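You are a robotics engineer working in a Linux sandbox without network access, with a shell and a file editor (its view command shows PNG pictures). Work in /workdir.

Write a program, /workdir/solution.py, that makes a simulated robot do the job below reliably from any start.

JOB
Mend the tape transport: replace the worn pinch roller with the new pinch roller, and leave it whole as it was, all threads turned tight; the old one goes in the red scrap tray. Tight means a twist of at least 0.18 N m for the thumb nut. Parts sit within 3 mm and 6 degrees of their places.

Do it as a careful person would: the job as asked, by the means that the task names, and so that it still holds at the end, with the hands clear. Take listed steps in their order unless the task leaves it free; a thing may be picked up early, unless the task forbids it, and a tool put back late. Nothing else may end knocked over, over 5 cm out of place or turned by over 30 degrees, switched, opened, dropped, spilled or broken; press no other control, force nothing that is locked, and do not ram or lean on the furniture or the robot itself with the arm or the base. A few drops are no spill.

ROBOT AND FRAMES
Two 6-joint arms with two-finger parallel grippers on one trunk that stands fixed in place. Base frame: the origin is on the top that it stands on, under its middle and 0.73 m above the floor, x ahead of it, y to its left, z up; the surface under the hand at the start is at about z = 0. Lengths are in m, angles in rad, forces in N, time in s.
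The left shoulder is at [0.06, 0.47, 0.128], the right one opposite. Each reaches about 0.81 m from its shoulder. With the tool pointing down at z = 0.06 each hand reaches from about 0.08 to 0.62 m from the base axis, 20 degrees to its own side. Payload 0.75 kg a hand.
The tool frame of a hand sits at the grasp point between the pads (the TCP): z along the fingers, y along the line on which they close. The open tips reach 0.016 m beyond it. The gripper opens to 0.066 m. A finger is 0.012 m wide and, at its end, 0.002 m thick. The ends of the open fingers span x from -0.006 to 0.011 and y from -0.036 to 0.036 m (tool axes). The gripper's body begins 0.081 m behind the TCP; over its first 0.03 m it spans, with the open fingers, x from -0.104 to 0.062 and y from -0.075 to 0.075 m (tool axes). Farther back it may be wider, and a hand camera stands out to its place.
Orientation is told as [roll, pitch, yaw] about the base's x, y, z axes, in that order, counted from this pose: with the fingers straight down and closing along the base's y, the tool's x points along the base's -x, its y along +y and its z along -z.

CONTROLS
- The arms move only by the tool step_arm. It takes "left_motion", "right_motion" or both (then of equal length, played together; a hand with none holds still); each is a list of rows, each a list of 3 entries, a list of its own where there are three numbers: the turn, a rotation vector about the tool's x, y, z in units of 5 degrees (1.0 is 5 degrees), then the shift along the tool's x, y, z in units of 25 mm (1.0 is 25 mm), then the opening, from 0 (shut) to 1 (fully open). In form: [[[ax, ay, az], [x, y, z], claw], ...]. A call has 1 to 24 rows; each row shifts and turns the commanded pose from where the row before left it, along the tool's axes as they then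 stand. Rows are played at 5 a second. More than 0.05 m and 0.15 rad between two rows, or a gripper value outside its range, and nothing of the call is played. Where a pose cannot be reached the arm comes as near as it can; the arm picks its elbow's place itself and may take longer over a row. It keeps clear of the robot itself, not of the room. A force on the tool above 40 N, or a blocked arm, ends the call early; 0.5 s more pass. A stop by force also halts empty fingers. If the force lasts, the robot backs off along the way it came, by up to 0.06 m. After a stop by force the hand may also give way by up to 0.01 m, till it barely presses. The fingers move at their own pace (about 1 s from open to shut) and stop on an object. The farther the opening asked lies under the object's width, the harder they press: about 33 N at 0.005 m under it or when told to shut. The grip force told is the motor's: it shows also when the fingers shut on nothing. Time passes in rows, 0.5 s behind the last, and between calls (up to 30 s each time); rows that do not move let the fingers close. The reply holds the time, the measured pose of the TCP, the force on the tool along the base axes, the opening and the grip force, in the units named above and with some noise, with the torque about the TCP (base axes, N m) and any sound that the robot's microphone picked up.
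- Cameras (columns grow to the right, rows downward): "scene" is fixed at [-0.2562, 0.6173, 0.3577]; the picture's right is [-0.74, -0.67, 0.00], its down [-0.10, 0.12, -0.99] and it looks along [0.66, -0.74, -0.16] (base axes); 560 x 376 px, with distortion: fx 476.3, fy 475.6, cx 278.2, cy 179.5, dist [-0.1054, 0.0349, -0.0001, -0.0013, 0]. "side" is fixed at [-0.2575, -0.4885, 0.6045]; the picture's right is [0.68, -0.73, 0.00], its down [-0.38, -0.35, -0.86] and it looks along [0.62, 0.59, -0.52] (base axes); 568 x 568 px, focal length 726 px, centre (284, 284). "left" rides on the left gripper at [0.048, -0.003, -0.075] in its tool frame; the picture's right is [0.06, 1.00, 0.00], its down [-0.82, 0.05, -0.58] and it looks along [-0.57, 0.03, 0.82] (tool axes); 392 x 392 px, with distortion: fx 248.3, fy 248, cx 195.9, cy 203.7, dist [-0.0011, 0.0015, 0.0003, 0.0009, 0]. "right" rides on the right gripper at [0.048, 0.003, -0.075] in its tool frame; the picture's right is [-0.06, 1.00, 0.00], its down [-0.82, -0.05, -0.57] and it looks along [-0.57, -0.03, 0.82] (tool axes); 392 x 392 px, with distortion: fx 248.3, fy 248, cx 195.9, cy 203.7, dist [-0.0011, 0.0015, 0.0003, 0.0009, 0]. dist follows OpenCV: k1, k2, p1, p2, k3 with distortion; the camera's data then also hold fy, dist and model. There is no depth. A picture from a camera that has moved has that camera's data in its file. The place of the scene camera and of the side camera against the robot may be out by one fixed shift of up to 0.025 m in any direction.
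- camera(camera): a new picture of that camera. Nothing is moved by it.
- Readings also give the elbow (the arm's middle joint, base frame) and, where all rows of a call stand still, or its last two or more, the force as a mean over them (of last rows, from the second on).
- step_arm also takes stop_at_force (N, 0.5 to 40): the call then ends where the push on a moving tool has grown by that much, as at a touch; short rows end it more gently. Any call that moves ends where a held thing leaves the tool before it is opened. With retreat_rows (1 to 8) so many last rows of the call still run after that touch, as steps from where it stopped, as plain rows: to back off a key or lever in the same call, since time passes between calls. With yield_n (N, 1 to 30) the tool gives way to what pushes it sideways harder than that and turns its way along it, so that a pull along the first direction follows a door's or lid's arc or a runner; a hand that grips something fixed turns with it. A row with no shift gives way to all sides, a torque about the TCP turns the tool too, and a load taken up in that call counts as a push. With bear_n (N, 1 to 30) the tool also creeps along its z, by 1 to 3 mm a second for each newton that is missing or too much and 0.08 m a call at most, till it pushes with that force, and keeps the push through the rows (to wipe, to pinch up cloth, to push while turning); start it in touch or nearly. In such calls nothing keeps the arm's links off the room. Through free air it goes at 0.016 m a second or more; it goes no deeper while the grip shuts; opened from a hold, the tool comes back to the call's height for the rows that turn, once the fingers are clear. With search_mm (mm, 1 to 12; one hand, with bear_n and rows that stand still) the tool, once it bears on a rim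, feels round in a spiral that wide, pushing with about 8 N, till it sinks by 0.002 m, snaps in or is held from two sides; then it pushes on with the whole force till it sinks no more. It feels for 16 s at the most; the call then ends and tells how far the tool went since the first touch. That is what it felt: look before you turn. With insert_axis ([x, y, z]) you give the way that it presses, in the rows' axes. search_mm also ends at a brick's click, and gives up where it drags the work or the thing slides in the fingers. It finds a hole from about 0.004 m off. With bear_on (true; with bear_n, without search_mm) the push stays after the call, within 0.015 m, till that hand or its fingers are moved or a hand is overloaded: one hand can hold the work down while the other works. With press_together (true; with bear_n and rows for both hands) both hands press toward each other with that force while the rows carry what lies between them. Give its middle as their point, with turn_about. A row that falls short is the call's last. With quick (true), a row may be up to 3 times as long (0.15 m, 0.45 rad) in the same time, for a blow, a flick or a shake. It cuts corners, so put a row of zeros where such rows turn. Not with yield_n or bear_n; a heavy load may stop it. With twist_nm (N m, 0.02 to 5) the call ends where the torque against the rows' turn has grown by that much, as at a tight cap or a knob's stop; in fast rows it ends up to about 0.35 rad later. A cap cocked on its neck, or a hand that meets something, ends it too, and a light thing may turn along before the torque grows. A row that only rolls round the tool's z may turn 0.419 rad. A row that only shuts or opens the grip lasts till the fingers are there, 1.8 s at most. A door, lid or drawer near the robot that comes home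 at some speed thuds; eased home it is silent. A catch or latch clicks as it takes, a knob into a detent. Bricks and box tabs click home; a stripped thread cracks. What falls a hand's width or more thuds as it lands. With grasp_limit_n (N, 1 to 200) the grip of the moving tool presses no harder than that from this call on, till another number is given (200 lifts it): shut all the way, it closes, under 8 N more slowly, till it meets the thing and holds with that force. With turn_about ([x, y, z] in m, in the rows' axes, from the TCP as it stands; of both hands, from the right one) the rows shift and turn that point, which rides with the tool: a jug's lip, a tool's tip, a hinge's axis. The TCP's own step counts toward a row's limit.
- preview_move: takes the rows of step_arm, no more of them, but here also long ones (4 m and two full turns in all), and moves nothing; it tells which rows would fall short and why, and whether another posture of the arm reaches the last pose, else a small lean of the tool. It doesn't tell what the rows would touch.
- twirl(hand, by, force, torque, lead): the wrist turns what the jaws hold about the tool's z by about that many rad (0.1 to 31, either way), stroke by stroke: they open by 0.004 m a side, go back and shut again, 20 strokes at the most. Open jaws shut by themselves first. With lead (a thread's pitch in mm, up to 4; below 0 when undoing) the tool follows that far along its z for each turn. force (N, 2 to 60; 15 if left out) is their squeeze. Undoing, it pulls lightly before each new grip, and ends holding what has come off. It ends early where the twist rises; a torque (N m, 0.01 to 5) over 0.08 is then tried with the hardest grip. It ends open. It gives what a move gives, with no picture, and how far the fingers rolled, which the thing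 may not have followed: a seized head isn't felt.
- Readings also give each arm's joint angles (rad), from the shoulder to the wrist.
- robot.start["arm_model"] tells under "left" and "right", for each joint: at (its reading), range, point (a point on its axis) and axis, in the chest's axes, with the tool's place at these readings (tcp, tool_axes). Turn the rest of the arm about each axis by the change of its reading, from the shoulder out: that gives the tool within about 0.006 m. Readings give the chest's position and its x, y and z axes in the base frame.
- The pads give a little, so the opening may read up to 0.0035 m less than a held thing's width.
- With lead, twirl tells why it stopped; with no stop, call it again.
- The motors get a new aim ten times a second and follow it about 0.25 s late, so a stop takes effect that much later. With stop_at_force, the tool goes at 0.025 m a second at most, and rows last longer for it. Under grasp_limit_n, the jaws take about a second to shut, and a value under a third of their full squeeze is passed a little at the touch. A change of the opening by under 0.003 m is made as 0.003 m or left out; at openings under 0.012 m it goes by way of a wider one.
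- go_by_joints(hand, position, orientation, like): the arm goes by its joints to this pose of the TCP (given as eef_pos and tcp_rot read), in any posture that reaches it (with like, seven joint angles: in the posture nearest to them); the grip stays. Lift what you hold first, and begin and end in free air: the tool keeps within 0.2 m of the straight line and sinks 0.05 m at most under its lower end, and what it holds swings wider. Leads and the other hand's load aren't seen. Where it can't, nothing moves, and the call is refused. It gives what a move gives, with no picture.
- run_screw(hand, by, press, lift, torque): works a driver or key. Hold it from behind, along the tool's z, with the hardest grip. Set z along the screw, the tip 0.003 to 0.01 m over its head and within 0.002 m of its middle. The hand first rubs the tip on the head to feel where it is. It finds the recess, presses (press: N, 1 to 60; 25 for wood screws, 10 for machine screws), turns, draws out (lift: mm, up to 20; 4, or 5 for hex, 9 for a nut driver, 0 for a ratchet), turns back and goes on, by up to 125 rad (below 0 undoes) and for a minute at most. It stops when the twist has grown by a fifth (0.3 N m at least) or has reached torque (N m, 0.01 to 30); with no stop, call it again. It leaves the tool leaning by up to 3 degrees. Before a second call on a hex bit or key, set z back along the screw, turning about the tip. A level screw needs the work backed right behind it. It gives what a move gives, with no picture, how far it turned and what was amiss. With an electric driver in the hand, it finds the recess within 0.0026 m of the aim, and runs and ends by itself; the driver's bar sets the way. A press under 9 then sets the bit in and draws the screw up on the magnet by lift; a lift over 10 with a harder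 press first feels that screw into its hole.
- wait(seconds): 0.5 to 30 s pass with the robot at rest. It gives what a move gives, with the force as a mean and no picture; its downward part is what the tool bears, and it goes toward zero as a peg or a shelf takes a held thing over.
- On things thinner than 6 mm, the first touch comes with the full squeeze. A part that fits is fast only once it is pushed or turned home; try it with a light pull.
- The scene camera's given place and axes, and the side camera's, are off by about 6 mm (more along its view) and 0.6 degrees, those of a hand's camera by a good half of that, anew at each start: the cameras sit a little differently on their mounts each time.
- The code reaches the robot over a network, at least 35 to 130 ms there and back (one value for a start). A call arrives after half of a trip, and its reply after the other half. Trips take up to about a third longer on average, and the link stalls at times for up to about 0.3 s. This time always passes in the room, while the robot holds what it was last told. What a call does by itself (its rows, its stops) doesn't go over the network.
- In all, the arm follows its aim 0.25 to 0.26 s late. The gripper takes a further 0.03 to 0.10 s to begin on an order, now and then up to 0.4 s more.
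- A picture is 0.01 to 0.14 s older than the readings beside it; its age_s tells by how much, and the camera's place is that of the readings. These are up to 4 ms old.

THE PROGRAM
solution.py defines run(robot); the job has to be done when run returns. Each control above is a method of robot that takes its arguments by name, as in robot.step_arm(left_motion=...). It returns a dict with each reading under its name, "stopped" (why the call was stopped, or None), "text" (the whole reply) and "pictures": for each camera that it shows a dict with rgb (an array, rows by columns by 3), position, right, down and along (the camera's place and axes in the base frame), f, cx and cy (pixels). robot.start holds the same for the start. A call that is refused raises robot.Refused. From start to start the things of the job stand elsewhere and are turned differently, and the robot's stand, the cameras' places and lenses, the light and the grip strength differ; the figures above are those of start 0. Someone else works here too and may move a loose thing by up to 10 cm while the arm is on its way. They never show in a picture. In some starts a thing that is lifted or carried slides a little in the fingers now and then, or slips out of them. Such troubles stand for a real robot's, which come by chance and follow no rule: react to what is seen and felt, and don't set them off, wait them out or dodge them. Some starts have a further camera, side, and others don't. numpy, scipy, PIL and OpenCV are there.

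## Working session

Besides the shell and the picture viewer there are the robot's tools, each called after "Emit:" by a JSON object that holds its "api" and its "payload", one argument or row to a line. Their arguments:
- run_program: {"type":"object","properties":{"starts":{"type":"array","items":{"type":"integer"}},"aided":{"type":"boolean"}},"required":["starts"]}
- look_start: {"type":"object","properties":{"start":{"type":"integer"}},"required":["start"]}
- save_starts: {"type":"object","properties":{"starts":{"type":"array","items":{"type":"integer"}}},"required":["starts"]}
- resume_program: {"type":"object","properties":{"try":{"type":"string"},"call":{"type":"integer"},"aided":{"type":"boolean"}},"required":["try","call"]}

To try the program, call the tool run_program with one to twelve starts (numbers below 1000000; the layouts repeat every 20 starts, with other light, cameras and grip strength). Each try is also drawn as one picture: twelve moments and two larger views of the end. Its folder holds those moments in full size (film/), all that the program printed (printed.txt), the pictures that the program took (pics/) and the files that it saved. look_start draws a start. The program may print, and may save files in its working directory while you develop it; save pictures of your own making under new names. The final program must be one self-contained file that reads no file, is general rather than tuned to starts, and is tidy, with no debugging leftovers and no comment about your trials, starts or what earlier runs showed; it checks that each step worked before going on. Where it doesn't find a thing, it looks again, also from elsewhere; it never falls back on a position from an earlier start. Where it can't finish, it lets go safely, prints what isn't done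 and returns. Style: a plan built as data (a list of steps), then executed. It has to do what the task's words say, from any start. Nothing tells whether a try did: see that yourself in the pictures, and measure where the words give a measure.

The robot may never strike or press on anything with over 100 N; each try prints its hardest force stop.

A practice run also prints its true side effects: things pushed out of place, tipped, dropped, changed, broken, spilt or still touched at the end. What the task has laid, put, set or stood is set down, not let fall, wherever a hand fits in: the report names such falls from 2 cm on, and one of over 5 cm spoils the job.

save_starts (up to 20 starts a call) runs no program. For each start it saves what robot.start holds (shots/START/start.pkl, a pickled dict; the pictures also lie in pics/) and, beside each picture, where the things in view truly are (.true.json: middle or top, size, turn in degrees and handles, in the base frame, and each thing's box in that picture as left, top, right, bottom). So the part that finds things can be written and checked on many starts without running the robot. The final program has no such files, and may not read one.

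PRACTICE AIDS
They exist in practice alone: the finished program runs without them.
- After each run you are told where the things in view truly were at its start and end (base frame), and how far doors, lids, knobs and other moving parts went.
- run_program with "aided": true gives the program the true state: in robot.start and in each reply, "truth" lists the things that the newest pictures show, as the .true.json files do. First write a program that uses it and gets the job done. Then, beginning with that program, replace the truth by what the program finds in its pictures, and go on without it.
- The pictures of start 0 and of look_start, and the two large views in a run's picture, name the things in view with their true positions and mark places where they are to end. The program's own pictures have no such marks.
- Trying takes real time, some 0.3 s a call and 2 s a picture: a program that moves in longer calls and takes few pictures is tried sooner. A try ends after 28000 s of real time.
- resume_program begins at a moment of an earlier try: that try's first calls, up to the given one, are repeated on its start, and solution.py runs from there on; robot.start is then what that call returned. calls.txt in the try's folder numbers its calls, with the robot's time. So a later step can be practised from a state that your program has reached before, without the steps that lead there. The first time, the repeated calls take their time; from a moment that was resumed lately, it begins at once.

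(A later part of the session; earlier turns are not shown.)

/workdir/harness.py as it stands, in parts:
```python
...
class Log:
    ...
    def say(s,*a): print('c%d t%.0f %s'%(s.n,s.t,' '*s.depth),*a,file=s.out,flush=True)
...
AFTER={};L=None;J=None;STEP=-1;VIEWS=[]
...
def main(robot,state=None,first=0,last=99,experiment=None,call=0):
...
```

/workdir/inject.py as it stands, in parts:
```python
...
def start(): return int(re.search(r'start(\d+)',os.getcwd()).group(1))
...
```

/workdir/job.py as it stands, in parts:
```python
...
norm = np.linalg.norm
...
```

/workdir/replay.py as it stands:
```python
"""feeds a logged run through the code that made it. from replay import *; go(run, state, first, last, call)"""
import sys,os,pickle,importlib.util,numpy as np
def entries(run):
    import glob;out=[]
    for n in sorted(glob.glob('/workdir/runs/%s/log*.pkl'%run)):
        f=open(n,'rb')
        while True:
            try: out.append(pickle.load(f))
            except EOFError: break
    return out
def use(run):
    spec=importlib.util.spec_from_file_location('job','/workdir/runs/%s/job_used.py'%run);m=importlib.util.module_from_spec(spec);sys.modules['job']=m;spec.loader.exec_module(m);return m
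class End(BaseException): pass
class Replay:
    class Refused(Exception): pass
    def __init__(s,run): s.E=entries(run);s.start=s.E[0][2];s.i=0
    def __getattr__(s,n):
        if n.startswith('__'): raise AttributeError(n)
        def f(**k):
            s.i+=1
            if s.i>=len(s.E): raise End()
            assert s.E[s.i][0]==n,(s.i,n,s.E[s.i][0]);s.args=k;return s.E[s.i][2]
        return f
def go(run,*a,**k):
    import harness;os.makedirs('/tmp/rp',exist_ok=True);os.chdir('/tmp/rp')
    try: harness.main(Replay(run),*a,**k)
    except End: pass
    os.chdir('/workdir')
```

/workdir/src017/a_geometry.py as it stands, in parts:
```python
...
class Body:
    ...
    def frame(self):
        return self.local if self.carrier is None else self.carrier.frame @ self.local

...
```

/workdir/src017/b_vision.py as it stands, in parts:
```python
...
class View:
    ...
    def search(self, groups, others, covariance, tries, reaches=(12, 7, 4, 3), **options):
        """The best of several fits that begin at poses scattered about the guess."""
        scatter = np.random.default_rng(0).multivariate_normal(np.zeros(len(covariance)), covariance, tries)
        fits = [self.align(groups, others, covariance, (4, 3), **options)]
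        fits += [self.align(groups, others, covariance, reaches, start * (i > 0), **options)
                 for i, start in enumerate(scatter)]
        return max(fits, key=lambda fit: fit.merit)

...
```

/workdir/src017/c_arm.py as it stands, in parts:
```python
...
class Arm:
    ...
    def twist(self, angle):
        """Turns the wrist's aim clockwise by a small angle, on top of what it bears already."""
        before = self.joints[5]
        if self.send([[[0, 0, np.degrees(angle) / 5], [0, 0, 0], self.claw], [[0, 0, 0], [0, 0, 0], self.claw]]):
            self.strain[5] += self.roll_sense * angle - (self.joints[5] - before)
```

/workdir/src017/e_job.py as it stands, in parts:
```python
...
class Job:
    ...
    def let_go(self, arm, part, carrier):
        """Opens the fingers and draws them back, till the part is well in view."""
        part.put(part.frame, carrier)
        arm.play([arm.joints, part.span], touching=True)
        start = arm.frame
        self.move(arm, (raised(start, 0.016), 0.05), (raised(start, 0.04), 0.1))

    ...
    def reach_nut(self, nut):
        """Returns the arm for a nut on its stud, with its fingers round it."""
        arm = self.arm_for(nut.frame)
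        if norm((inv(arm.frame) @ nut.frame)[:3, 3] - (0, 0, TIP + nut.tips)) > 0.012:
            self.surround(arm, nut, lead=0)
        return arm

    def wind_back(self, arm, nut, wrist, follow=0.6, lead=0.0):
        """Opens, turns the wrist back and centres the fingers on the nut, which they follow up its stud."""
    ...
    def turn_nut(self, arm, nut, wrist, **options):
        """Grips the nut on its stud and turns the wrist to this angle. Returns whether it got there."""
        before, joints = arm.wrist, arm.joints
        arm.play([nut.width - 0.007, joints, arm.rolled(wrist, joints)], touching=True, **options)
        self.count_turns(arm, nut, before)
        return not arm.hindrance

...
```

```bash
cd /workdir; cat src/c_arm.py; cat harness.py; cat solution.py; ls runs; ls runs/017_start67 | head -30
```

```text
# ---------------------------------------------------------------- arms

JOINTS = [0, 1, 3, 4, 5, 6]
FULL_OPENING = 0.066
DEAD_BAND = np.array([0.003, 0.0155, 0.0077, 0.003, 0.005, 0.003])
SHOULDER = np.eye(6)[1]
STIFFNESS = np.array([43, 265, 227, 10.4, 37, 10.4])
WRIST_LIMIT, HAND_LENGTH, FULL_STRETCH = 3.0, 0.2, 0.596
WANDER = spread(0.0007, 0.003)


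class Arm:
    """One arm with soft joints, steered in the base frame.

    Its `errors` are learnt from its pictures: offsets of the joints, of the tool and of the arm's
    foot, and a remainder that holds only near the present pose.
    """

    def __init__(self, robot, side, sounds):
        self.robot, self.side, self.sounds = robot, side, sounds
        start = robot.start
        model = start["arm_model"][side]
        chest = pose(start["chest position"], np.array(start["chest axes"], float).T)
        self.zero = np.array(model["at"])[JOINTS]
        self.limits = np.array(model["range"])[JOINTS]
        self.axes = np.array(model["axis"])[JOINTS] @ chest[:3, :3].T
        self.axes /= norm(self.axes, axis=1, keepdims=True)
        self.pivots = carry(chest, np.array(model["point"])[JOINTS])
        self.home = chest @ pose(model["tcp"], turn(turn_vector(np.array(model["tool_axes"]).T)))
        self.roll_sense = np.sign(self.axes[5] @ self.home[:3, 2])
        self.note(start)
        self.told_mount = self.mount = inv(self.told) @ View(start["pictures"][side]).camera
        self.errors, self.strain = np.zeros(24), -self.slack(self.joints)[0]
        self.acquainted, self.board_colour = False, None
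        self.claw = min(1.0, self.opening / FULL_OPENING)

    # kinematics

    def forward(self, joints):
        """The tool's pose and its Jacobian, as the robot reckons them."""
        frame, axes, pivots = np.eye(4), [], []
        for axis, pivot, angle in zip(self.axes, self.pivots, joints - self.zero):
            axes.append(frame[:3, :3] @ axis)
            pivots.append(carry(frame, pivot))
            rotation = turn(axis * angle)
            frame = frame @ pose(pivot - rotation @ pivot, rotation)
        frame = frame @ self.home
        return frame, np.c_[np.cross(axes, frame[:3, 3] - pivots), axes].T

    def true_pose(self, joints, errors=None):
        """The same with the errors allowed for."""
        errors = self.errors if errors is None else errors
        frame, jacobian = self.forward(joints + errors[:6])
        foot, tool = nudged(np.eye(4), errors[12:18]), nudged(np.eye(4), errors[6:12])
        return nudged(foot @ frame @ tool, errors[18:]), jacobian

    @staticmethod
    def solve(model, goal, joints):
        """Joints at which model(joints) is the goal, and whether they were found."""
        for _ in range(40):
            frame, jacobian = model(joints)
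            miss = difference(goal, frame)
            if np.abs(miss).max() < 1e-5:
                return joints, True
            step = np.linalg.solve(jacobian.T @ jacobian + 1e-5 * np.eye(6), jacobian.T @ miss)
            joints = joints + step * min(1, 0.3 / np.abs(step).max())
        return joints, False

    def slack(self, joints):
        """How far the joints' aims have to lead them against gravity, and how much farther to move them."""
        out = norm(self.forward(joints)[0][:2, 3] - self.pivots[1, :2]) - 0.33
        return -0.06 * out * SHOULDER, DEAD_BAND + 0.028 * out * SHOULDER

    @property
    def frame(self):
        return self.true_pose(self.joints)[0]

    @property
    def wrist(self):
        return -self.roll_sense * self.joints[5]

    # readings

    def note(self, reply):
        text = reply.get("text", "")
        self.hindrance = reply.get("stopped") or ("out of reach" if "out of reach" in text else "")
        self.sounds += [line for line in text.splitlines() if "heard" in line]
        axes = Rotation.from_euler("xyz", reply[self.side + "_tcp_rot"]).as_matrix() @ DOWN
        self.told = pose(reply[self.side + "_eef_pos"], axes)
        self.joints = self.solve(self.forward, self.told, np.array(reply[self.side + "_joint angles"])[JOINTS])[0]
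        self.opening, self.torque = reply[self.side + "_gripper_width"], reply[self.side + "_torque"][2]

    def first_doubt(self):
        """Covariance of the errors before any picture."""
        joints = 0.03 ** 2 * np.eye(6)
        shift = self.forward(self.joints)[1][:3]
        gain = joints @ shift.T @ inv(shift @ joints @ shift.T + 0.007 ** 2 * np.eye(3))
        return block_diag(joints - gain @ shift @ joints, spread(0.0004, 0.006), spread(0.0015, 0.003), WANDER)

    def picture(self):
        view = View(self.robot.camera(camera=self.side)["pictures"][self.side])
        joints = self.solve(self.forward, view.camera @ inv(self.told_mount), self.joints)[0]
        self.joints, self.strain = joints, self.strain + self.joints - joints
        if self.mount is self.told_mount and self.opening > FULL_OPENING - 0.002:
            self.find_fingers(view)
        view.camera = self.frame @ self.mount
        view.hide_fingers(self.mount, self.opening)
        return view

    def find_fingers(self, view):
        """Measures where the camera truly sits against the fingertips."""
        view.camera = self.told_mount
        fit = view.search([[Fingers(self.opening)]], [], block_diag(spread(0.003, 1e-5), STILL), 6, dark_to_light=True)
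        if fit.support > 0.8:
            self.mount = fit.frames[0]

    def camera_slope(self):
        """How the camera's pose changes with each of the errors."""
        camera = self.frame @ self.mount
        return np.stack([difference(self.true_pose(self.joints, self.errors + 1e-5 * e)[0] @ self.mount, camera)
                         for e in np.eye(24)], 1) / 1e-5

    # motion

    def send(self, rows, **options):
        """Plays the rows. Returns whether nothing hindered them."""
        for first in range(0, len(rows), 24):
            try:
                self.note(self.robot.step_arm(**{self.side + "_motion": rows[first:first + 24]}, **options))
            except self.robot.Refused as refusal:
                raise Trouble(f"a move was refused: {refusal}") from refusal
            if self.hindrance:
                self.strain = -self.slack(self.joints)[0]
                return False
        return True

    def play(self, track, touching=False, force=0.0, boldness=1.0, **options):
        """Leads the joints through the track, pushing each through its dead band first.

        The track holds joint angles, and plain numbers where the opening is to change. With a force the
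        hand also bears up (or down, below zero) on its way. Returns whether it was played to its end.
        """
        began = last = self.joints
        sag, band = self.slack(last)
        asked, rows = self.forward(last + sag + self.strain)[0], []
        strain, moving = np.clip(self.strain, -band, band), np.zeros(6)
        bend = self.true_pose(self.joints)[1][2] * force / STIFFNESS * (0, 1, 1, 0, 0, 0)
        for entry in [last] * bool(norm(strain - self.strain) > 0.003 and not force) + list(track):
            if np.isscalar(entry):
                self.claw = float(np.clip(entry / FULL_OPENING, 0, 1))
                rows.append([[0, 0, 0], [0, 0, 0], self.claw])
                continue
            way = entry - last
            if way[5] and not way[:5].any():
                shift, angle = np.zeros(3), np.array([0, 0, way[5] * self.roll_sense])
                goal, parts = asked @ pose(axes=turn(angle)), abs(way[5]) / 0.415
            else:
                (sag, band), push = self.slack(entry), np.clip(np.abs(way) / 0.001, 0, 1)
                strain = strain + boldness * push * (np.sign(way) * band - strain)
                moving = np.where(push > 0.5, np.sign(way), moving)
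                goal = self.forward(entry + sag + strain + bend)[0]
                step = inv(asked) @ goal
                shift, angle = step[:3, 3], turn_vector(step[:3, :3])
                parts = max(norm(shift) / 0.049, norm(angle) / 0.148, np.abs(way[1:3]).max() / 0.075)
            parts = max(1, int(np.ceil(parts)))
            rows += [[(np.degrees(angle / parts) / 5).tolist(),
                      (turn(-angle * i / parts) @ shift / parts / 0.025).tolist(), self.claw] for i in range(parts)]
            asked, last = goal, entry
        if not self.send(rows, **options):
            return False
        sag, band = self.slack(self.joints)
        self.strain = self.solve(self.forward, asked, last)[0] - self.joints - sag
        if not touching:
            slid = (np.abs(self.joints - began) > 0.002) & (moving != 0)
            self.strain = np.where(slid, moving * band, np.clip(self.strain, -band, band))
        return True

    def reach(self, goal, near=None):
        """Joints that put the tool at the goal."""
        joints, reached = self.solve(self.true_pose, goal, self.joints if near is None else near)
        if not reached:
            raise Trouble(f"the {self.side} arm cannot reach {goal[:3, 3].round(3)}")
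        return joints

    def can_take(self, goal):
        """Whether the joints have room for this pose."""
        if abs(self.wrist_for(goal)) > WRIST_LIMIT - 0.2:
            return False
        if tilt_of(goal) < 0.2:
            return True
        joints, reached = self.solve(self.true_pose, goal, self.rolled(self.wrist_for(goal)))
        room = np.minimum(joints - self.limits[:, 0], self.limits[:, 1] - joints)
        return reached and joints[4] > 0.35 and room.min() > 0.2

    def stretch(self, frame):
        """Distance from the shoulder to the wrist when the fingers work on something at this place."""
        return norm(frame[:3, 3] + (0, 0, HAND_LENGTH + 0.035) - self.pivots[1])

    def drawn_in(self, goal):
        """The goal, moved level toward the shoulder as far as it lies out of reach."""
        offset = goal[:3, 3] - HAND_LENGTH * goal[:3, 2] - self.pivots[1]
        share = np.sqrt(max(FULL_STRETCH ** 2 - offset[2] ** 2, 0.01)) / norm(offset[:2])
        return nudged(goal, np.r_[offset[:2] * min(0, share - 1), np.zeros(4)])

    def bearing(self, frame):
        x, y = frame[:2, 3] - self.pivots[0, :2]
        return np.arctan2(y, x)

    def wrist_for(self, goal):
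        """The wrist's angle at the goal, counted anticlockwise from above."""
        return wrapped(self.wrist + yaw_of(goal) - yaw_of(self.frame) - self.bearing(goal) + self.bearing(self.frame))

    def track(self, legs):
        """Joints, row by row, along straight legs given as (tool pose, speed)."""
        frame, joints, track = self.frame, self.joints, []
        for goal, speed in legs:
            goal = self.drawn_in(goal)
            shift, swing = goal[:3, 3] - frame[:3, 3], wrapped(yaw_of(goal) - yaw_of(frame))
            wrist = swing - self.roll_sense * joints[5] - self.bearing(goal) + self.bearing(frame)
            swing += wrapped(wrist) - wrist
            lean = turn_vector(turn((0, 0, -swing)) @ goal[:3, :3] @ frame[:3, :3].T)
            count = max(1, int(np.ceil(max(norm(shift) / (0.2 * speed), (abs(swing) + norm(lean)) / 0.135))))
            steps = np.ones(count) if count < 3 else np.r_[0.5, np.ones(count - 1), 0.4, 0.1]
            for part in np.cumsum(steps) / steps.sum():
                axes = turn((0, 0, part * swing)) @ turn(part * lean) @ frame[:3, :3]
                joints = self.reach(pose(frame[:3, 3] + part * shift, axes), joints)
                joints[5] = np.clip(joints[5], -WRIST_LIMIT, WRIST_LIMIT)
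                track.append(joints)
            frame = goal
        return track

    def move(self, *legs, opening=None, **options):
        if opening is not None:
            self.claw = float(np.clip(opening / FULL_OPENING, 0, 1))
        track = self.track(legs)
        return self.play(track + track[-1:], **options)

    def settle(self, goal, within, height_within=0.0015, point=(0, 0, 0), lever=0.03):
        """Trims a point of the tool onto its goal, mostly with the joints that stick least.

        The lever is how far from that point a turn about the upright matters.
        """
        weights = np.array([1, 1, within / height_within, 0.04, 0.04, 1.5 * lever])
        for attempt in range(max(5, round(0.005 / within))):
            frame, jacobian = self.true_pose(self.joints)
            miss = difference(goal @ pose(point), frame @ pose(point))
            if (norm(miss[:2]) < within and abs(miss[2]) < height_within and norm(miss[3:5]) < 0.025
                    and abs(miss[5]) * lever < within):
                return
            jacobian[:3] += np.cross(jacobian[3:].T, frame[:3, :3] @ point).T
            options = []
            for used in ([0, 4, 5], [0, 1, 4, 5], [0, 1, 2, 3, 4, 5]):
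                step = np.zeros(6)
                step[used] = np.linalg.lstsq(weights[:, None] * jacobian[:, used], weights * miss, rcond=None)[0]
                options.append((norm(weights * (miss - jacobian @ step)) + 0.6 * within * len(used), step))
            step = min(options, key=lambda option: option[0])[1]
            if not self.play([self.joints + 0.9 * step], boldness=0.9 ** (attempt % 5)):
                return

    def dipped(self, depth, joints=None):
        """The joints with the shoulder alone turned so that the tool sinks by this depth."""
        joints = self.joints if joints is None else joints
        return joints - SHOULDER * depth / self.true_pose(joints)[1][2, 1]

    def rolled(self, angle, joints=None):
        """The joints with the wrist alone set to this angle."""
        return np.r_[(self.joints if joints is None else joints)[:5], -self.roll_sense * angle]

    def twist(self, angle):
        """Turns the wrist's aim clockwise by a small angle, on top of what it bears already."""
        before = self.joints[5]
        if self.send([[[0, 0, np.degrees(angle) / 5], [0, 0, 0], self.claw], [[0, 0, 0], [0, 0, 0], self.claw]]):
            self.strain[5] += self.roll_sense * angle - (self.joints[5] - before)

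"""development wrapper round job.py: logs calls, fits and truth; pickles the state at each step"""
import sys,os,pickle,shutil,time,traceback,copy,glob
sys.path.insert(0,'/workdir')
import numpy as np, job
from job import *
np.set_printoptions(precision=1,suppress=True,linewidth=220)
TRUE={'cover':'head cover','shield':'head shield','cap':'roller cap','worn roller':'worn pinch roller','new roller':'new pinch roller','left nut':'thumb nut','right nut':'thumb nut','left spacer':'cover spacer','right spacer':'cover spacer','scrap tray':'red scrap tray','tape transport':'tape transport'}
class Log:
    def __init__(s,robot,first=0,out='log.txt'):
        s.robot=robot;s.start=robot.start;s.Refused=robot.Refused;s.out=open(out,'w');s.f=open('log_00.pkl','wb') if out=='log.txt' else None;s.k=0
        s.n=first;s.t=robot.start.get('t',0);s.T=robot.start.get('truth',[]);s.dump('start',{},robot.start);s.depth=0;s.last=robot.start
    def dump(s,*e):
        if s.f:
            pickle.dump(e,s.f);s.f.flush()
            if s.f.tell()>30e6: s.k+=1;s.f=open('log_%02d.pkl'%s.k,'wb')
    def __getattr__(s,n):
        if n.startswith('__'): raise AttributeError(n)
        def f(**k):
            r=getattr(s.robot,n)(**k);s.n+=1;s.t=r.get('t',s.t);s.T=r.get('truth',s.T);s.dump(n,k,r)
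            if n!='camera': s.last=r
            odd=[l for l in r.get('text','').split('\n') if 'heard' in l or 'stopped' in l or 'short' in l]
            if odd: s.say('!!',*odd)
            return r
        return f
    def say(s,*a): print('c%d t%.0f %s'%(s.n,s.t,' '*s.depth),*a,file=s.out,flush=True)
    def truth(s,body):
        c=[t for t in s.T if t['name']==TRUE.get(body.name) and 'centre' in t]
        if not c: return '-'
        t=min(c,key=lambda t:norm(np.array(t['centre'])-body.frame[:3,3]))
        return '(%d %d foot %d yaw %d tilt %d)'%(*np.round(np.array(t['centre'][:2])*1e3),round(t['foot_top_z'][0]*1e3),t['yaw'],t['tilt'])
AFTER={};L=None;J=None;STEP=-1;VIEWS=[]
def short(x):
    if isinstance(x,(Body,)): return x.name
    if isinstance(x,Arm): return x.side[0].upper()
    if isinstance(x,(float,np.floating)): return '%.4g'%x
    if isinstance(x,(str,int,bool,np.bool_)) or x is None: return str(x)
    return '.'
def trace(cls,name,after=None,enter=True):
    old=getattr(cls,name)
    def f(self,*a,**k):
        if enter: L.say(name,*map(short,a))
        L.depth+=1
        try: r=old(self,*a,**k)
        except Trouble as e:
            if not getattr(e,'told',0): L.say('TROUBLE',e);e.told=1
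            raise
        finally: L.depth-=1
        if after: after(self,r,*a,**k)
        return r
    f.__name__=name;setattr(cls,name,f)
def mm(f): return f[:3,3]*1e3
def install():
    for n in 'surround close_on take set_down let_go park bring fetch enter press spot seek recover lift inspect comes_off run_down firm_up write_off look_closely confirm dip'.split():
        if hasattr(Job,n): trace(Job,n)
    def scene(self,fit,view,arm,tries,*a): self._fit=fit;self._tries=tries
    trace(World,'fit_scene',scene,False)
    def look(self,view,arm):
        f=self._fit;del self._fit;rel=inv(self.board.frame)@self.deck.frame
        L.say('look',arm.side[0],'sup %.2f b%d d%d/%d'%(f.support,f.hits[f.owners==1].sum(),f.hits[f.owners==2].sum(),(f.owners==2).sum()),'WIDE'*(self._tries>1),'PUZZLING'*bool(view.puzzling),'tool',mm(inv(self.deck.frame)@arm.frame),'w%.2f'%arm.wrist,'deck',mm(rel)[:2],'%.1f'%np.degrees(yaw_of(rel)),L.truth(self.deck))
    trace(World,'look',look,False)
    def loc(self,fit,body,*a,**k): L.fit=fit
    trace(View,'locate',loc,False)
    def held(self,r,view,arm,part):
        L.say('held',part.name,r,'sup %.2f/%d'%(L.fit.support,len(L.fit.hits)),'local',mm(part.local),'tilt %.1f'%np.degrees(np.arccos(np.clip(-part.local[2,2],-1,1))),'at',mm(inv(self.deck.frame)@part.frame),'%.1f'%np.degrees(tilt_of(inv(self.deck.frame)@part.frame)),'open %.1f'%(arm.opening*1e3),L.truth(part))
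    trace(World,'refit_held',held,False)
    def where(thing): return mm(thing.frame),'up %.2f'%thing.frame[2,2],getattr(thing.carrier,'name','-')[:5],L.truth(thing)
    def pl(self,r,view,thing,fits,*a): L.say('plausible',thing.name,len(r),[(round(float(f.support),2),int(f.hits.sum())) for f in sorted(fits,key=lambda f:-f.merit)[:3]])
    trace(World,'plausible',pl,False)
    trace(World,'refit',lambda self,r,view,thing:L.say('refit',thing.name,r,'sup %.2f/%d'%(L.fit.support,len(L.fit.hits)),*where(thing)),False)
    trace(World,'find',lambda self,r,view,thing,*a:L.say('find',thing.name,r,*(where(thing) if r else ())),False)
    trace(World,'agree',lambda self,r,views,thing:L.say('agree',thing.name,r,*where(thing)),False)
    trace(World,'gap_to_seat',lambda self,r,view,part:L.say('gap',part.name,r if r is None else round(r*1e3,1),'sup %.2f/%d'%(L.fit.support,len(L.fit.hits)),L.truth(part)),False)
    trace(Job,'turn_nut',lambda self,r,arm,nut,*a,**k:L.say('turned',r,'out %.3f'%nut.turns_out,'w %.3f'%arm.wrist,'tz',arm.torque,'open %.1f'%(arm.opening*1e3)),False)
    trace(Job,'twist_nut',lambda self,r,arm,nut,a:L.say('twist %.3f'%a,'out %.3f'%nut.turns_out,'w %.3f'%arm.wrist,'strain Nm %.2f'%(arm.strain[5]*10.4),'tz',arm.torque,'net %.2f'%r,'open %.1f'%(arm.opening*1e3)),False)
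    def played(arm,r,track,touching=False,**k):
        if touching: L.say('touch',r,'tool',mm(inv(J.deck.frame)@arm.frame),'F',*L.last[arm.side+'_contact_force'],'open %.1f'%(arm.opening*1e3),*['%s=%s'%e for e in k.items()])
    trace(Arm,'play',played,False)
def save(i):
    for a in J.arms.values(): a.robot=None
    pickle.dump((L.n,J),open('state_%02d.pkl'%i,'wb'))
    for a in J.arms.values(): a.robot=L
def upgrade(J):
    for n,p in make_parts().items():
        q=J.parts[n]
        for k,v in vars(p).items():
            if k in('shapes','tint','entries','width','tips','span','face','centre') or not hasattr(q,k): setattr(q,k,v)
    for k,v in vars(World(J.arms)).items():
        if not hasattr(J.world,k): setattr(J.world,k,v)
def main(robot,state=None,first=0,last=99,experiment=None,call=0):
    global L,J,STEP
    shutil.copy(job.__file__,'job_used.py');L=Log(robot,call);install()
    try:
        if state is None: J=Job(L)
        else:
            L.n,J=pickle.load(open('/workdir/runs/%s/state_%02d.pkl'%(state,first),'rb'))
            for a in J.arms.values(): a.robot=L
            upgrade(J)
        if experiment: experiment(J,L)
        for i,step in list(enumerate(PLAN))[first:last]:
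            STEP=i;save(i);L.say('=== STEP',i,step[0].__name__,*step[1:])
            if not J.attempt(*step): print('FAILED at',i);J.attempt(Job.give_up);return
            if i in AFTER and AFTER[i]()=='stop': print('experiment over');return
        save(last if last<99 else len(PLAN));print('DONE')
    except Exception:
        L.say(traceback.format_exc());print(traceback.format_exc()[-400:])
import sys
sys.path.insert(0,'/workdir')
import harness
def run(robot): harness.main(robot)
002_start0
003_start0
003_start1
004_start0
004_start1
005_start0
005_start2
005_start5
005_start8
006_start0
006_start2
006_start3
006_start5
006_start6
006_start8
007_start0
008_start0
009_start0
010_start0
011_start0
012_start0
013_start0
013_start11
013_start13
013_start16
013_start18
013_start2
013_start3
013_start5
013_start7
013_start8
014_start10
014_start11
014_start12
014_start13
014_start14
014_start15
014_start16
014_start19
014_start4
014_start5
014_start7
014_start9
015_start20
015_start21
015_start22
015_start23
015_start26
015_start28
015_start29
015_start31
015_start33
015_start36
015_start37
015_start38
016_start40
016_start42
016_start45
016_start48
017_start61
017_start62
017_start63
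017_start64
017_start65
017_start67
017_start71
017_start73
017_start76
017_start77
017_start78
017_start79
calls.txt
film
film.png
job_used.py
log.txt
log_00.pkl
log_01.pkl
log_02.pkl
log_03.pkl
pics
printed.txt
solution.py
state_00.pkl
state_01.pkl
state_02.pkl
state_03.pkl
state_04.pkl
state_05.pkl
state_06.pkl
state_07.pkl
state_08.pkl
state_09.pkl
state_10.pkl
state_11.pkl
state_12.pkl
state_13.pkl
state_14.pkl
state_15.pkl
state_16.pkl
state_17.pkl
```

```bash
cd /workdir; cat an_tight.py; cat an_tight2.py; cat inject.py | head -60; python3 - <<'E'
import pickle
f=open('runs/017_start67/log_00.pkl','rb')
e=pickle.load(f)
for t in e[2]['truth']:
    if 'nut' in t['name'] or 'cover' in t['name']: print(t)
E
```

```text
import sys,re,glob,numpy as np
for f in sorted(glob.glob('runs/%s*/log.txt'%sys.argv[1])):
    L=open(f).read().split('\n');cur=None;out=[]
    for l in L:
        if 'firm_up' in l: cur=[];out.append(cur)
        m=re.search(r'twist ([\d.]+) out ([-\d.]+) w ([-\d.]+).*net ([-\d.]+)',l)
        if m and cur is not None: cur.append((float(m[2]),float(m[4])))
        if 'run_down' in l or 'STEP' in l: cur=None
    for c in out: print(f.split('/')[1][4:],'out %.3f>%.3f'%(c[0][0],c[-1][0]),'rad %.2f'%((c[0][0]-c[-1][0])*6.283),' '.join('%d'%round(x[1]*100) for x in c))
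import sys,re,numpy as np
from replay import entries
run=sys.argv[1];E=entries(run);L=open('runs/%s/log.txt'%run).read().split('\n')
cs=[int(l.split()[0][1:]) for l in L if 'firm_up' in l];k=int(sys.argv[2]);c0=cs[k]
for c in range(c0-int(sys.argv[3]),c0+int(sys.argv[4])):
    n,a,r=E[c];T=r.get('truth')
    nuts=[(t['centre'][1],t['yaw']) for t in T or [] if t['name']=='thumb nut'];d=[(t['centre'][:2],t['yaw']) for t in T or [] if t['name']=='tape transport']
    if n=='camera': print(c,'cam',nuts,d)
    else: h='left' if 'left_motion' in a else 'right';print(c,len(a[h+'_motion']),'roll %.1f'%np.degrees(r[h+'_joint angles'][6]),'tz',r[h+'_torque'][2],'w',r[h+'_gripper_width'],'g',r[h+'_grip_force'],'z',r[h+'_eef_pos'][2],nuts)
"""practice experiments: lets go of a part after a lift, to try the program's own recovery"""
import os,re,numpy as np,harness as H
from job import *
def drops(plan):
    "plan: {(step,name):(dx,dy,dz,lean)}"
    old=Job.lift
    def lift(self,arm,part,*a):
        old(self,arm,part,*a);key=(H.STEP,part.name)
        if key in plan:
            dx,dy,dz,lean=plan.pop(key);H.L.say('INJECT drop',part.name,dx,dy,dz,lean)
            self.move(arm,(pose((dx,dy,dz))@arm.frame@pitched(lean),.08))
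            arm.play([arm.joints,min(FULL_OPENING,part.width+.008),arm.joints,0.],touching=True)
            if arm.opening>part.width-.004: arm.play([0.],touching=True)
            self.check_hold(arm)
    Job.lift=lift
def grips(series):
    old=Job.take;done=[]
    def take(self,arm,part):
        if part.name=='cap' and not done:
            done.append(1);self.surround(arm,part);yaw=yaw_of(arm.frame)
            for tips,lead,side in series:
                goal=lambda:hand(*(part.frame[:3,3]+(0,0,tips*1e-3+TIP)),yaw)@pose((-lead*1e-3,side*1e-3,0))
                self.steer(arm,goal,.0007,.0006,part);H.L.say('INJECT grip',tips,lead,side,H.mm(inv(arm.frame)@part.frame))
                arm.play([0.,arm.joints,arm.joints],touching=True)
                if abs(arm.opening-part.width)>.002: raise Trouble('ejected')
                self.world.look(arm);arm.play([arm.joints,part.span],touching=True)
        old(self,arm,part)
    Job.take=take
def start(): return int(re.search(r'start(\d+)',os.getcwd()).group(1))
def r015(J,L):
    s=start()
    D={21:{(13,'cap'):(-.01,0,.05,.6),(17,'right spacer'):(0,0,.05,.6),(22,'left nut'):(0,0,.07,.6)},
       22:{(12,'new roller'):(0,0,.05,.6),(16,'shield'):(0,0,.04,0),(19,'cover'):(0,0,.04,0),(20,'right nut'):(0,0,.05,-.7)},
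       23:{(3,'left nut'):(.006,.005,.02,0),(8,'left spacer'):(-.008,0,.01,0),(13,'cap'):(-.01,0,.07,-.7)},
       37:{(7,'cover'):(.005,0,.005,0),(10,'shield'):(-.005,0,.005,0),(15,'worn roller'):(0,0,.05,.6)},
       38:{(11,'worn roller'):(-.01,0,.02,0),(22,'left nut'):(0,0,.09,0)},
       31:{(5,'right nut'):(-.03,0,.03,0),(9,'right spacer'):(-.04,0,.02,0),(18,'left spacer'):(0,0,.1,0)}}
    if s in D: drops(D[s])
    if s==26: grips([(t,3,0) for t in(1.5,2.5,3.5,4.5,5.5,6.5,7.5)])
    if s==28: grips([(2.5,3,2),(2.5,3,-3),(2.5,1,0),(2.5,5,0),(2.5,-1,0),(2.5,7,0),(2.5,-3,0),(2.5,9,0)])
def drill(name,count,seed,stop=False,until=1250):
    "lets the part go from a height, again and again, and has the program fetch it"
    J,L=H.J,H.L;part=J.parts[name];rng=np.random.default_rng(seed)
    for k in range(count):
        if L.t>until: break
        todo=[1]
        def redo(self,name):
            arm=self.bring(part,self.deck.frame@part.seat)
            if todo:
                todo.clear();y=carry(inv(self.board.frame),arm.frame[:3,3])[1]
                x,z,lean=rng.uniform(-.128,-.11),rng.uniform(.06,.16),rng.choice([0,.5,-.6,.65,-.4])
                L.say('INJECT drop',name,'%.3f %.3f %.2f'%(x,z,lean))
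                self.move(arm,(hand(*carry(self.board.frame,(x,np.clip(y,-.22,.22),z+TIP)),yaw_of(arm.frame))@pitched(lean),.1))
                arm.play([arm.joints,min(FULL_OPENING,part.width+.008),arm.joints,0.],touching=True)
                if arm.opening>part.width-.004: arm.play([0.],touching=True)
                self.check_hold(arm)
        t=L.t;ok=J.attempt(redo,name);L.say('DRILL',name,k,ok,'%.0f s'%(L.t-t));print('DRILL',name,k,ok,'%.0f s'%(L.t-t))
        if not ok: return 'stop'
    J.attempt(Job.give_up)
    if stop: return 'stop'
{'name': 'head cover', 'centre': [0.335, 0.09, 0.105], 'size': [0.208, 0.056, 0.012], 'yaw': -90.0, 'tilt': 0, 'foot_top_z': [0.099, 0.111]}
{'name': 'thumb nut', 'centre': [0.335, 0.172, 0.118], 'size': [0.028, 0.028, 0.014], 'yaw': -90.0, 'tilt': 0, 'foot_top_z': [0.111, 0.125]}
{'name': 'thumb nut', 'centre': [0.335, 0.008, 0.118], 'size': [0.028, 0.028, 0.014], 'yaw': -90.0, 'tilt': 0, 'foot_top_z': [0.111, 0.125]}
```

```bash
cd /workdir; cat >> inject.py <<'E'
def thread():
    "twists the original nuts to and fro in small steps, logging torque against the true turn"
    J,L=H.J,H.L;s=start()
    def yaw(nut):
        c=[t for t in L.T if t['name']=='thumb nut'];t=min(c,key=lambda t:norm(np.array(t['centre'])-nut.frame[:3,3]));d=[t['yaw'] for t in L.T if t['name']=='tape transport']
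        return t['yaw'],d
    def steps(arm,nut,angle,count,limit):
        for _ in range(count):
            arm.twist(angle);L.say('THREAD',nut.name,'a %.3f'%angle,'w %.1f'%np.degrees(arm.wrist),'tz',arm.torque,'open %.1f'%(arm.opening*1e3),'yaw',*yaw(nut),arm.hindrance)
            if abs(arm.torque)>limit or abs(arm.opening-nut.width)>.004 or any('crack' in x for x in J.sounds): break
        J.sounds.clear()
    for k,name in enumerate(('left nut','right nut')):
        nut=J.parts[name];arm=J.reach_nut(nut);J.wind_back(arm,nut,0.5,lead=0.003)
        L.say('THREAD free');w=arm.wrist
        for a in [.03]*5+[-.03]*10+[.03]*5:
            arm.twist(a);L.say('THREAD idle','a %.3f'%a,'w %.1f'%np.degrees(arm.wrist),'tz',arm.torque)
        J.turn_nut(arm,nut,arm.wrist)
        if (k+s)%2: steps(arm,nut,.025,60,.95)
        else:
            steps(arm,nut,-.025,45,1.2);steps(arm,nut,.025,110,.95)
        steps(arm,nut,-.04,30,1.5)
        J.let_go(arm,nut,J.deck)
    return 'stop'
E
cat > solution.py <<'E'
import sys
sys.path.insert(0,'/workdir')
import harness,inject
def run(robot):
    harness.AFTER[0]=inject.thread
    harness.main(robot)
E
python3 -c "import inject"
```

```text
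(no output)
```

Emit:
{"api": "run_program", "payload": {
  "starts": [0,3],
  "aided": true
}}

```text
start 0: the program ran to its end; ended at 375 s after 360 calls; force stops 0; side effects: none; picture: runs/018_start0/film.png
truly, at the start (base frame, m): tape guide middle [0.335, 0.172, 0.063], turned -90.0 degrees; tape guide middle [0.335, 0.008, 0.063], turned -90.0 degrees; new pinch roller middle [0.246, -0.205, 0.017], turned -21.0 degrees; roller cap middle [0.321, 0.062, 0.07], turned -90.0 degrees; head shield middle [0.335, 0.09, 0.088], turned -90.0 degrees; cover spacer middle [0.335, 0.172, 0.092], turned -90.0 degrees; head cover middle [0.335, 0.09, 0.105], turned -90.0 degrees; thumb nut middle [0.335, 0.172, 0.118], turned -90.0 degrees; thumb nut middle [0.335, 0.008, 0.118], turned -90.0 degrees; worn pinch roller middle [0.321, 0.062, 0.056], turned -90.0 degrees; scrap top [0.43, -0.175, 0.013], turned -90.0 degrees; tape transport middle [0.335, 0.09, 0.066], turned -90.0 degrees; tape transport work board middle [0.335, 0.09, 0.005], turned -90.0 degrees; red scrap tray middle [0.43, -0.175, 0.02], turned -90.0 degrees; tape transport leaflet middle [0.605, 0.09, 0.133], turned -90.0 degrees
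truly, at the end (base frame, m): tape guide middle [0.336, 0.173, 0.063], turned -90.0 degrees; tape guide middle [0.336, 0.009, 0.063], turned -90.0 degrees; new pinch roller middle [0.246, -0.204, 0.017], turned -21.0 degrees; roller cap middle [0.322, 0.063, 0.07], turned -90.0 degrees; head shield middle [0.336, 0.091, 0.088], turned -90.0 degrees; cover spacer middle [0.336, 0.173, 0.092], turned -90.0 degrees; head cover middle [0.336, 0.091, 0.105], turned -90.0 degrees; thumb nut middle [0.336, 0.173, 0.118], turned -113.0 degrees; thumb nut middle [0.336, 0.009, 0.118], turned -80.0 degrees; worn pinch roller middle [0.322, 0.063, 0.056], turned -90.0 degrees; scrap top [0.43, -0.174, 0.013], turned -90.0 degrees; tape transport middle [0.336, 0.091, 0.066], turned -90.0 degrees; tape transport work board middle [0.336, 0.091, 0.005], turned -90.0 degrees; yellow choir t-shirt middle [0.28, -0.454, 0.033], its own corners (two of the hem, then the upper outer ends) [[0.214, -0.457, 0.002], [0.271, -0.459, 0.001], [0.308, -0.552, 0.001], [0.223, -0.376, 0.006]], the middle of its top edge [0.362, -0.46, 0.002], 20% lying open; red scrap tray middle [0.43, -0.174, 0.02], turned -90.0 degrees; tape transport leaflet middle [0.605, 0.09, 0.133], turned -90.0 degrees
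experiment over

start 3: the program ran to its end; ended at 373 s after 354 calls; force stops 0; side effects: none; picture: runs/018_start3/film.png
truly, at the start (base frame, m): tape guide middle [0.335, 0.172, 0.063], turned -90.0 degrees; tape guide middle [0.335, 0.008, 0.063], turned -90.0 degrees; new pinch roller middle [0.273, -0.177, 0.017], turned -34.0 degrees; roller cap middle [0.321, 0.062, 0.07], turned -90.0 degrees; head shield middle [0.335, 0.09, 0.088], turned -90.0 degrees; cover spacer middle [0.335, 0.008, 0.092], turned -90.0 degrees; head cover middle [0.335, 0.09, 0.105], turned -90.0 degrees; thumb nut middle [0.335, 0.172, 0.118], turned -90.0 degrees; thumb nut middle [0.335, 0.008, 0.118], turned -90.0 degrees; worn pinch roller middle [0.321, 0.062, 0.056], turned -90.0 degrees; scrap top [0.43, -0.175, 0.013], turned -90.0 degrees; tape transport middle [0.335, 0.09, 0.066], turned -90.0 degrees; tape transport work board middle [0.335, 0.09, 0.005], turned -90.0 degrees; red scrap tray middle [0.43, -0.175, 0.02], turned -90.0 degrees; tape transport leaflet middle [0.605, 0.09, 0.133], turned -90.0 degrees
truly, at the end (base frame, m): tape guide middle [0.338, 0.171, 0.063], turned -90.0 degrees; tape guide middle [0.337, 0.006, 0.063], turned -90.0 degrees; new pinch roller middle [0.274, -0.178, 0.017], turned -34.0 degrees; roller cap middle [0.323, 0.06, 0.07], turned -90.0 degrees; head shield middle [0.337, 0.088, 0.088], turned -90.0 degrees; cover spacer middle [0.337, 0.007, 0.092], turned -90.0 degrees; head cover middle [0.338, 0.088, 0.105], turned -90.0 degrees; thumb nut middle [0.338, 0.17, 0.118], turned -89.0 degrees; thumb nut middle [0.337, 0.006, 0.118], turned -98.0 degrees; worn pinch roller middle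 [0.323, 0.06, 0.056], turned -90.0 degrees; scrap top [0.431, -0.176, 0.013], turned -90.0 degrees; tape transport middle [0.337, 0.088, 0.066], turned -90.0 degrees; tape transport work board middle [0.337, 0.089, 0.005], turned -90.0 degrees; yellow choir t-shirt middle [0.28, -0.454, 0.033], its own corners (two of the hem, then the upper outer ends) [[0.214, -0.457, 0.002], [0.271, -0.459, 0.001], [0.308, -0.552, 0.001], [0.223, -0.376, 0.006]], the middle of its top edge [0.362, -0.46, 0.002], 20% lying open; red scrap tray middle [0.431, -0.176, 0.02], turned -90.0 degrees; tape transport leaflet middle [0.605, 0.09, 0.133], turned -90.0 degrees
experiment over
```

```bash
cd /workdir; cat > an_thread.py <<'E'
import sys,re
for run in sys.argv[1:]:
    print('=====',run);cur=None;line=[]
    for l in open('runs/%s/log.txt'%run):
        if '!!' in l or 'TROUBLE' in l: line.append('\n'+l)
        if 'THREAD' not in l or 'free' in l: continue
        m=re.search(r'THREAD (.*?) a ([-\d.]+) w ([-\d.]+) tz ([-\d.]+)(?: open ([\d.]+) yaw ([-\d.]+))?',l)
        key=m[1],m[2]
        if key!=cur: line.append('\n%s %s: '%key);cur=key
        line.append('%d '%round(float(m[4])*100) if m[5] is None else '%d@%d/%s%s '%(round(float(m[4])*100),float(m[6]),m[3],'c' if float(m[5])>26.6 else ''))
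    print(''.join(line))
E
python3 an_thread.py 018_start0 018_start3
```

```text
===== 018_start0

idle 0.030: 8 6 2 3 4 
idle -0.030: -3 -2 -4 -4 -1 -2 -4 -7 -6 -5 
idle 0.030: 5 7 4 7 12 
left nut -0.025: -15@-89/29.8 -17@-88/31.3 -10@-87/32.7 -10@-85/34.3 -9@-84/35.7 -8@-82/36.9 -5@-81/38.7 -5@-79/40.3 -4@-78/41.1 -7@-76/43.0 -9@-75/44.2 -2@-73/46.1 -11@-72/47.2 -11@-71/48.6 -8@-69/50.3 -12@-68/51.2 -10@-67/52.7 -4@-65/54.5 -9@-64/55.7 -14@-62/57.2 -12@-61/58.7 -12@-59/60.0 -15@-58/61.4 -9@-56/62.9 -7@-55/64.5 -11@-53/65.7 -11@-52/67.0 -13@-51/68.5 -14@-49/69.8 -3@-48/71.6 -9@-46/72.8 -7@-44/74.6 -10@-43/75.6 -8@-42/77.1 -15@-41/78.4 -5@-39/80.1 -14@-38/81.3 -14@-36/82.7 -2@-35/84.4 -13@-33/85.6 -10@-32/87.0 -3@-30/88.9 -9@-29/90.0 -7@-28/91.5 -12@-26/92.9 
left nut 0.025: 0@-27/92.1 10@-28/90.8 11@-29/89.6 7@-31/88.0 4@-32/86.8 9@-34/85.1 7@-35/84.0 8@-37/82.1 4@-38/80.7 4@-39/79.5 8@-41/78.3 10@-42/76.7 5@-44/75.0 12@-45/73.8 6@-47/72.4 11@-48/71.1 8@-50/69.5 7@-51/68.1 7@-52/66.8 7@-54/65.0 8@-55/63.9 10@-56/62.6 8@-58/61.1 10@-59/59.5 14@-61/58.3 9@-63/56.4 7@-64/55.2 8@-65/53.9 8@-67/52.3 7@-68/50.8 9@-69/49.5 9@-71/48.3 7@-72/46.5 12@-74/45.3 5@-75/43.8 10@-76/42.4 13@-78/40.7 6@-79/39.5 9@-81/38.3 10@-82/36.5 17@-83/35.7 16@-85/34.0 14@-86/32.5 18@-88/31.1 25@-89/29.8 23@-90/28.5 26@-91/27.3 27@-93/25.8 28@-94/24.7 26@-95/23.2 32@-97/21.6 34@-98/20.4 27@-98/19.1 33@-100/17.7 36@-101/16.4 39@-102/14.8 40@-102/13.6 47@-103/12.4 41@-105/10.8 47@-105/9.8 51@-106/8.3 53@-107/7.0 46@-108/5.3 12@-110/2.4 10@-112/0.9 14@-113/-0.4 8@-115/-2.2 10@-116/-3.5 12@-117/-4.4 9@-119/-6.1 7@-120/-7.4 10@-122/-8.8 15@-123/-10.2 8@-125/-11.7 4@-126/-13.1 11@-128/-14.6 15@-129/-16.1 12@-131/-17.8 10@-132/-19.0 11@-134/-20.3 14@-135/-21.6 7@-136/-23.2 14@-138/-24.5 10@-139/-26.0 10@-141/-27.6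 16@-142/-28.7 10@-144/-30.6 13@-145/-31.9 9@-147/-33.2 17@-148/-34.3 10@-150/-36.0 11@-151/-37.3 10@-152/-38.6 11@-154/-40.6 16@-155/-41.4 15@-157/-43.4 10@-158/-44.6 15@-160/-46.0 20@-161/-47.1 14@-163/-48.9 16@-163/-49.7 17@-165/-51.5 18@-167/-53.0 15@-168/-54.5 18@-170/-56.2 20@-171/-57.1 17@-172/-58.4 16@-174/-60.2 23@-175/-61.3 19@-177/-63.0 
left nut -0.040: -4@-176/-62.0 -7@-175/-59.6 -7@-173/-57.7 -8@-171/-55.4 -10@-169/-53.1 -10@-167/-50.7 -7@-164/-48.4 -8@-162/-45.9 -9@-160/-43.6 -10@-158/-41.3 -8@-156/-39.4 -9@-154/-37.1 -11@-152/-34.7 -11@-149/-32.3 -9@-147/-29.8 -13@-145/-27.8 -7@-143/-25.3 -9@-140/-22.8 -12@-139/-21.4 -9@-136/-18.7 -4@-134/-16.1 -5@-132/-13.9 -10@-130/-12.1 -12@-128/-9.5 -7@-125/-6.8 -14@-123/-5.3 -9@-121/-2.5 -11@-118/-0.4 -16@-116/1.9 -8@-113/4.7 
idle 0.030: 5 2 4 4 3 
idle -0.030: -7 -4 -5 -7 -3 -4 0 0 -2 -3 
idle 0.030: 4 6 -1 3 4 
right nut 0.025: 28@-91/27.9c 24@-92/26.8c 25@-93/25.3c 25@-95/23.8c 32@-96/22.6c 35@-97/21.2c 32@-98/20.0c 30@-98/18.5c 25@-98/17.0c 24@-98/15.4c 21@-98/13.8c 23@-98/12.4c 17@-99/10.8c 15@-99/9.2 8@-99/7.4 8@-99/6.2 19@-99/4.9 22@-99/3.6 24@-99/2.5 31@-99/1.4 37@-99/0.1 38@-101/-1.4 43@-102/-2.8 41@-102/-4.1 35@-104/-5.8 44@-104/-6.8 47@-105/-8.2 48@-106/-9.6 41@-107/-11.2 40@-107/-12.8 44@-107/-14.2c 34@-107/-15.8c 36@-108/-17.1c 6@-110/-19.7c 7@-111/-20.9c 10@-113/-22.4c 8@-114/-23.9c 15@-116/-25.3c 22@-117/-26.5c 19@-118/-27.9c 20@-120/-29.2c 19@-121/-30.6c 16@-123/-32.1c 22@-124/-33.8c 17@-125/-34.8c 19@-127/-36.4c 23@-128/-37.8c 16@-130/-39.5c 18@-131/-40.6c 24@-132/-41.9c 26@-134/-43.2c 27@-135/-45.0c 23@-137/-46.4c 22@-138/-47.7c 24@-140/-49.3c 13@-141/-51.0c 16@-143/-52.3c 13@-144/-53.8c 14@-146/-55.4c 15@-147/-56.6c 
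right nut -0.040: -11@-146/-55.5c -10@-144/-53.4c -6@-141/-51.1c -25@-140/-49.2c -14@-137/-46.7c -10@-135/-44.5c -8@-132/-41.8c -10@-130/-39.7c -11@-128/-37.5c -9@-125/-35.2c -12@-123/-32.7c -13@-121/-30.3c -11@-118/-28.0c -11@-116/-25.6c -12@-114/-23.5c -9@-112/-21.1c -12@-110/-19.0c -10@-107/-16.7c -12@-105/-14.4c -7@-103/-12.1c -10@-100/-9.6c -11@-98/-7.4c -12@-96/-5.2c -7@-93/-2.7c -7@-91/-0.6c -10@-89/1.7c -8@-87/4.0c -11@-84/6.5c -11@-82/8.6c -10@-80/10.8c 
===== 018_start3

idle 0.030: 3 1 -1 1 0 
idle -0.030: -1 -2 -5 -4 0 -2 1 -9 -6 0 
idle 0.030: -6 4 6 2 5 
left nut 0.025: 16@-90/28.5 25@-91/26.8 31@-92/25.8 32@-93/23.9 33@-94/23.1 39@-95/21.8 38@-96/20.2 41@-97/19.1 45@-99/17.5 44@-100/16.0 49@-100/14.9 51@-101/13.4 51@-103/12.0 41@-104/10.6 46@-105/9.3 40@-106/7.9 55@-107/6.7 57@-107/5.4 56@-108/3.7 42@-108/2.2 50@-108/0.8c 50@-109/-0.7c 45@-109/-2.3c 42@-109/-3.8c 43@-110/-5.3c 34@-110/-6.7c 31@-110/-8.4c 38@-110/-9.9c 38@-110/-11.5c 23@-110/-13.1c 25@-110/-14.5c 25@-110/-15.9 24@-110/-17.4 16@-110/-19.1 20@-110/-20.5 28@-110/-22.0 32@-110/-22.8 28@-111/-24.1 37@-111/-25.1 48@-111/-26.5 51@-112/-27.9 58@-112/-29.2 59@-112/-30.3 53@-113/-31.7 48@-113/-33.6 47@-114/-35.4 50@-114/-36.4 44@-114/-37.9c 53@-115/-39.1c 39@-115/-40.5c 31@-115/-42.4c 21@-115/-44.7 23@-116/-46.3 14@-116/-47.9 20@-116/-49.2 17@-116/-50.6 24@-116/-51.7 27@-116/-53.1 35@-116/-54.5 29@-116/-55.8 
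left nut -0.040: -17@-116/-55.4 -5@-116/-53.1 -31@-116/-51.1 -13@-116/-48.5 -20@-116/-46.6 -22@-116/-44.3 -29@-116/-42.0 -31@-116/-40.1 -30@-115/-37.9 -25@-115/-35.5 -46@-115/-33.8 -68@-114/-32.2 -56@-112/-29.8 -54@-110/-27.1 -38@-107/-24.1 -50@-105/-22.0 -34@-103/-19.9 -34@-100/-17.1 -33@-98/-14.6 -30@-96/-12.2 -31@-93/-9.8 -26@-91/-7.4 -22@-88/-4.9 -19@-86/-2.8 -19@-84/-0.2 -14@-81/1.9 -19@-79/3.9 -22@-77/6.4 -8@-74/9.0 -8@-72/11.4 
idle 0.030: -5 5 -2 6 3 
idle -0.030: -5 -9 -1 -1 -9 -6 2 -7 -5 -6 
idle 0.030: -2 7 -2 3 0 
right nut -0.025: -10@-90/29.6c -13@-90/30.7c -16@-90/32.6 -5@-90/34.0 -13@-90/35.5 -16@-90/36.9 -5@-90/38.2 -5@-89/39.5 -9@-88/40.9 -24@-87/42.3 -6@-85/43.8 -7@-84/45.1 -10@-82/47.0 -3@-81/48.5 -17@-79/49.8 -20@-78/51.2 -14@-77/52.6 -14@-75/53.9 -9@-74/55.4 -10@-72/56.9 -11@-71/58.5 -12@-69/60.1 -7@-68/61.5 -7@-66/63.0 -4@-65/64.2 -7@-64/65.5 -9@-62/67.1 -2@-61/68.6 -5@-59/69.8 -8@-58/71.5 -6@-56/72.9 -6@-55/74.4 -2@-53/76.0 -2@-52/77.1 -5@-51/78.6 -3@-49/80.0 -6@-48/81.5 -3@-46/82.8 -7@-45/84.5 -10@-44/85.5 -12@-42/87.0 -7@-41/88.4 -16@-39/89.9 -8@-38/91.5 -7@-36/92.7 
right nut 0.025: -3@-37/92.1 0@-39/90.5 8@-40/89.3 3@-41/87.7 2@-43/86.1 5@-44/84.7 0@-45/83.7 3@-47/82.3 4@-48/80.8 1@-50/79.3 10@-51/78.1 2@-53/76.3 6@-54/74.7 1@-56/73.6 0@-57/71.9 5@-59/70.5 8@-60/69.2 7@-61/68.0 2@-63/66.5 0@-64/65.0 3@-65/63.6 16@-67/62.2 14@-68/60.9 12@-70/59.2 3@-71/58.1 19@-73/56.6 4@-74/55.1 14@-75/53.8 16@-77/52.2 4@-78/50.9 6@-79/49.8 9@-81/48.2 8@-82/46.5 14@-83/45.5 13@-85/44.0 15@-86/42.7 15@-88/41.1 20@-89/39.8 26@-90/38.6 32@-92/37.2 29@-93/35.5 32@-94/34.3 29@-96/32.9 32@-97/31.5 25@-98/30.0 32@-99/29.2 42@-100/27.7 39@-101/26.5 43@-102/24.7 49@-103/23.6 46@-104/21.8 47@-105/20.7 54@-105/19.2 37@-106/17.5 49@-107/16.4 42@-107/15.0 41@-107/13.2 45@-108/11.9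 47@-108/10.8 52@-109/9.0c 48@-109/7.8c 43@-109/6.3c 52@-110/4.7c 24@-110/2.6 23@-110/1.4 27@-110/0.3 28@-110/-1.6 25@-111/-2.9 26@-111/-4.0 6@-111/-6.6 17@-111/-7.7 10@-111/-8.9 20@-111/-10.6 15@-111/-11.7 19@-111/-13.1 27@-111/-14.3 27@-111/-15.6 27@-112/-17.1 44@-112/-18.2 36@-112/-19.5 35@-113/-20.7 9@-115/-23.8 13@-116/-24.9 4@-117/-26.3 4@-119/-27.8 7@-121/-29.4 17@-122/-30.5 11@-124/-32.4 16@-125/-33.5 13@-126/-34.7 18@-128/-36.6 17@-129/-37.9 13@-131/-39.2 10@-132/-40.5 8@-133/-42.0 8@-135/-43.5 9@-136/-44.8 8@-138/-46.6 13@-139/-47.9 9@-141/-49.2 9@-142/-50.8 13@-144/-52.3 10@-145/-53.4 14@-147/-55.2 13@-148/-56.4 11@-150/-57.9 11@-151/-59.1 16@-153/-60.9 11@-154/-62.1 10@-155/-63.4 
right nut -0.040: -5@-155/-62.4 -9@-153/-60.3 -15@-151/-57.7 -11@-149/-55.7 -23@-147/-53.2 -14@-146/-51.1 -11@-144/-48.8 -18@-141/-46.3 -14@-139/-44.0 -23@-139/-42.3 -27@-139/-40.1 -32@-139/-37.7 -18@-136/-34.8 -11@-134/-32.5 -9@-131/-30.3 -11@-129/-27.9 -13@-127/-25.5 -16@-125/-23.6 -14@-122/-21.0 -3@-120/-18.8 -9@-118/-16.5 -12@-115/-14.2 -6@-113/-12.0 -9@-111/-9.6 -21@-109/-7.5 -17@-106/-5.3 -20@-104/-3.2 -25@-103/-1.5 -25@-101/1.0 -13@-98/4.0 
```

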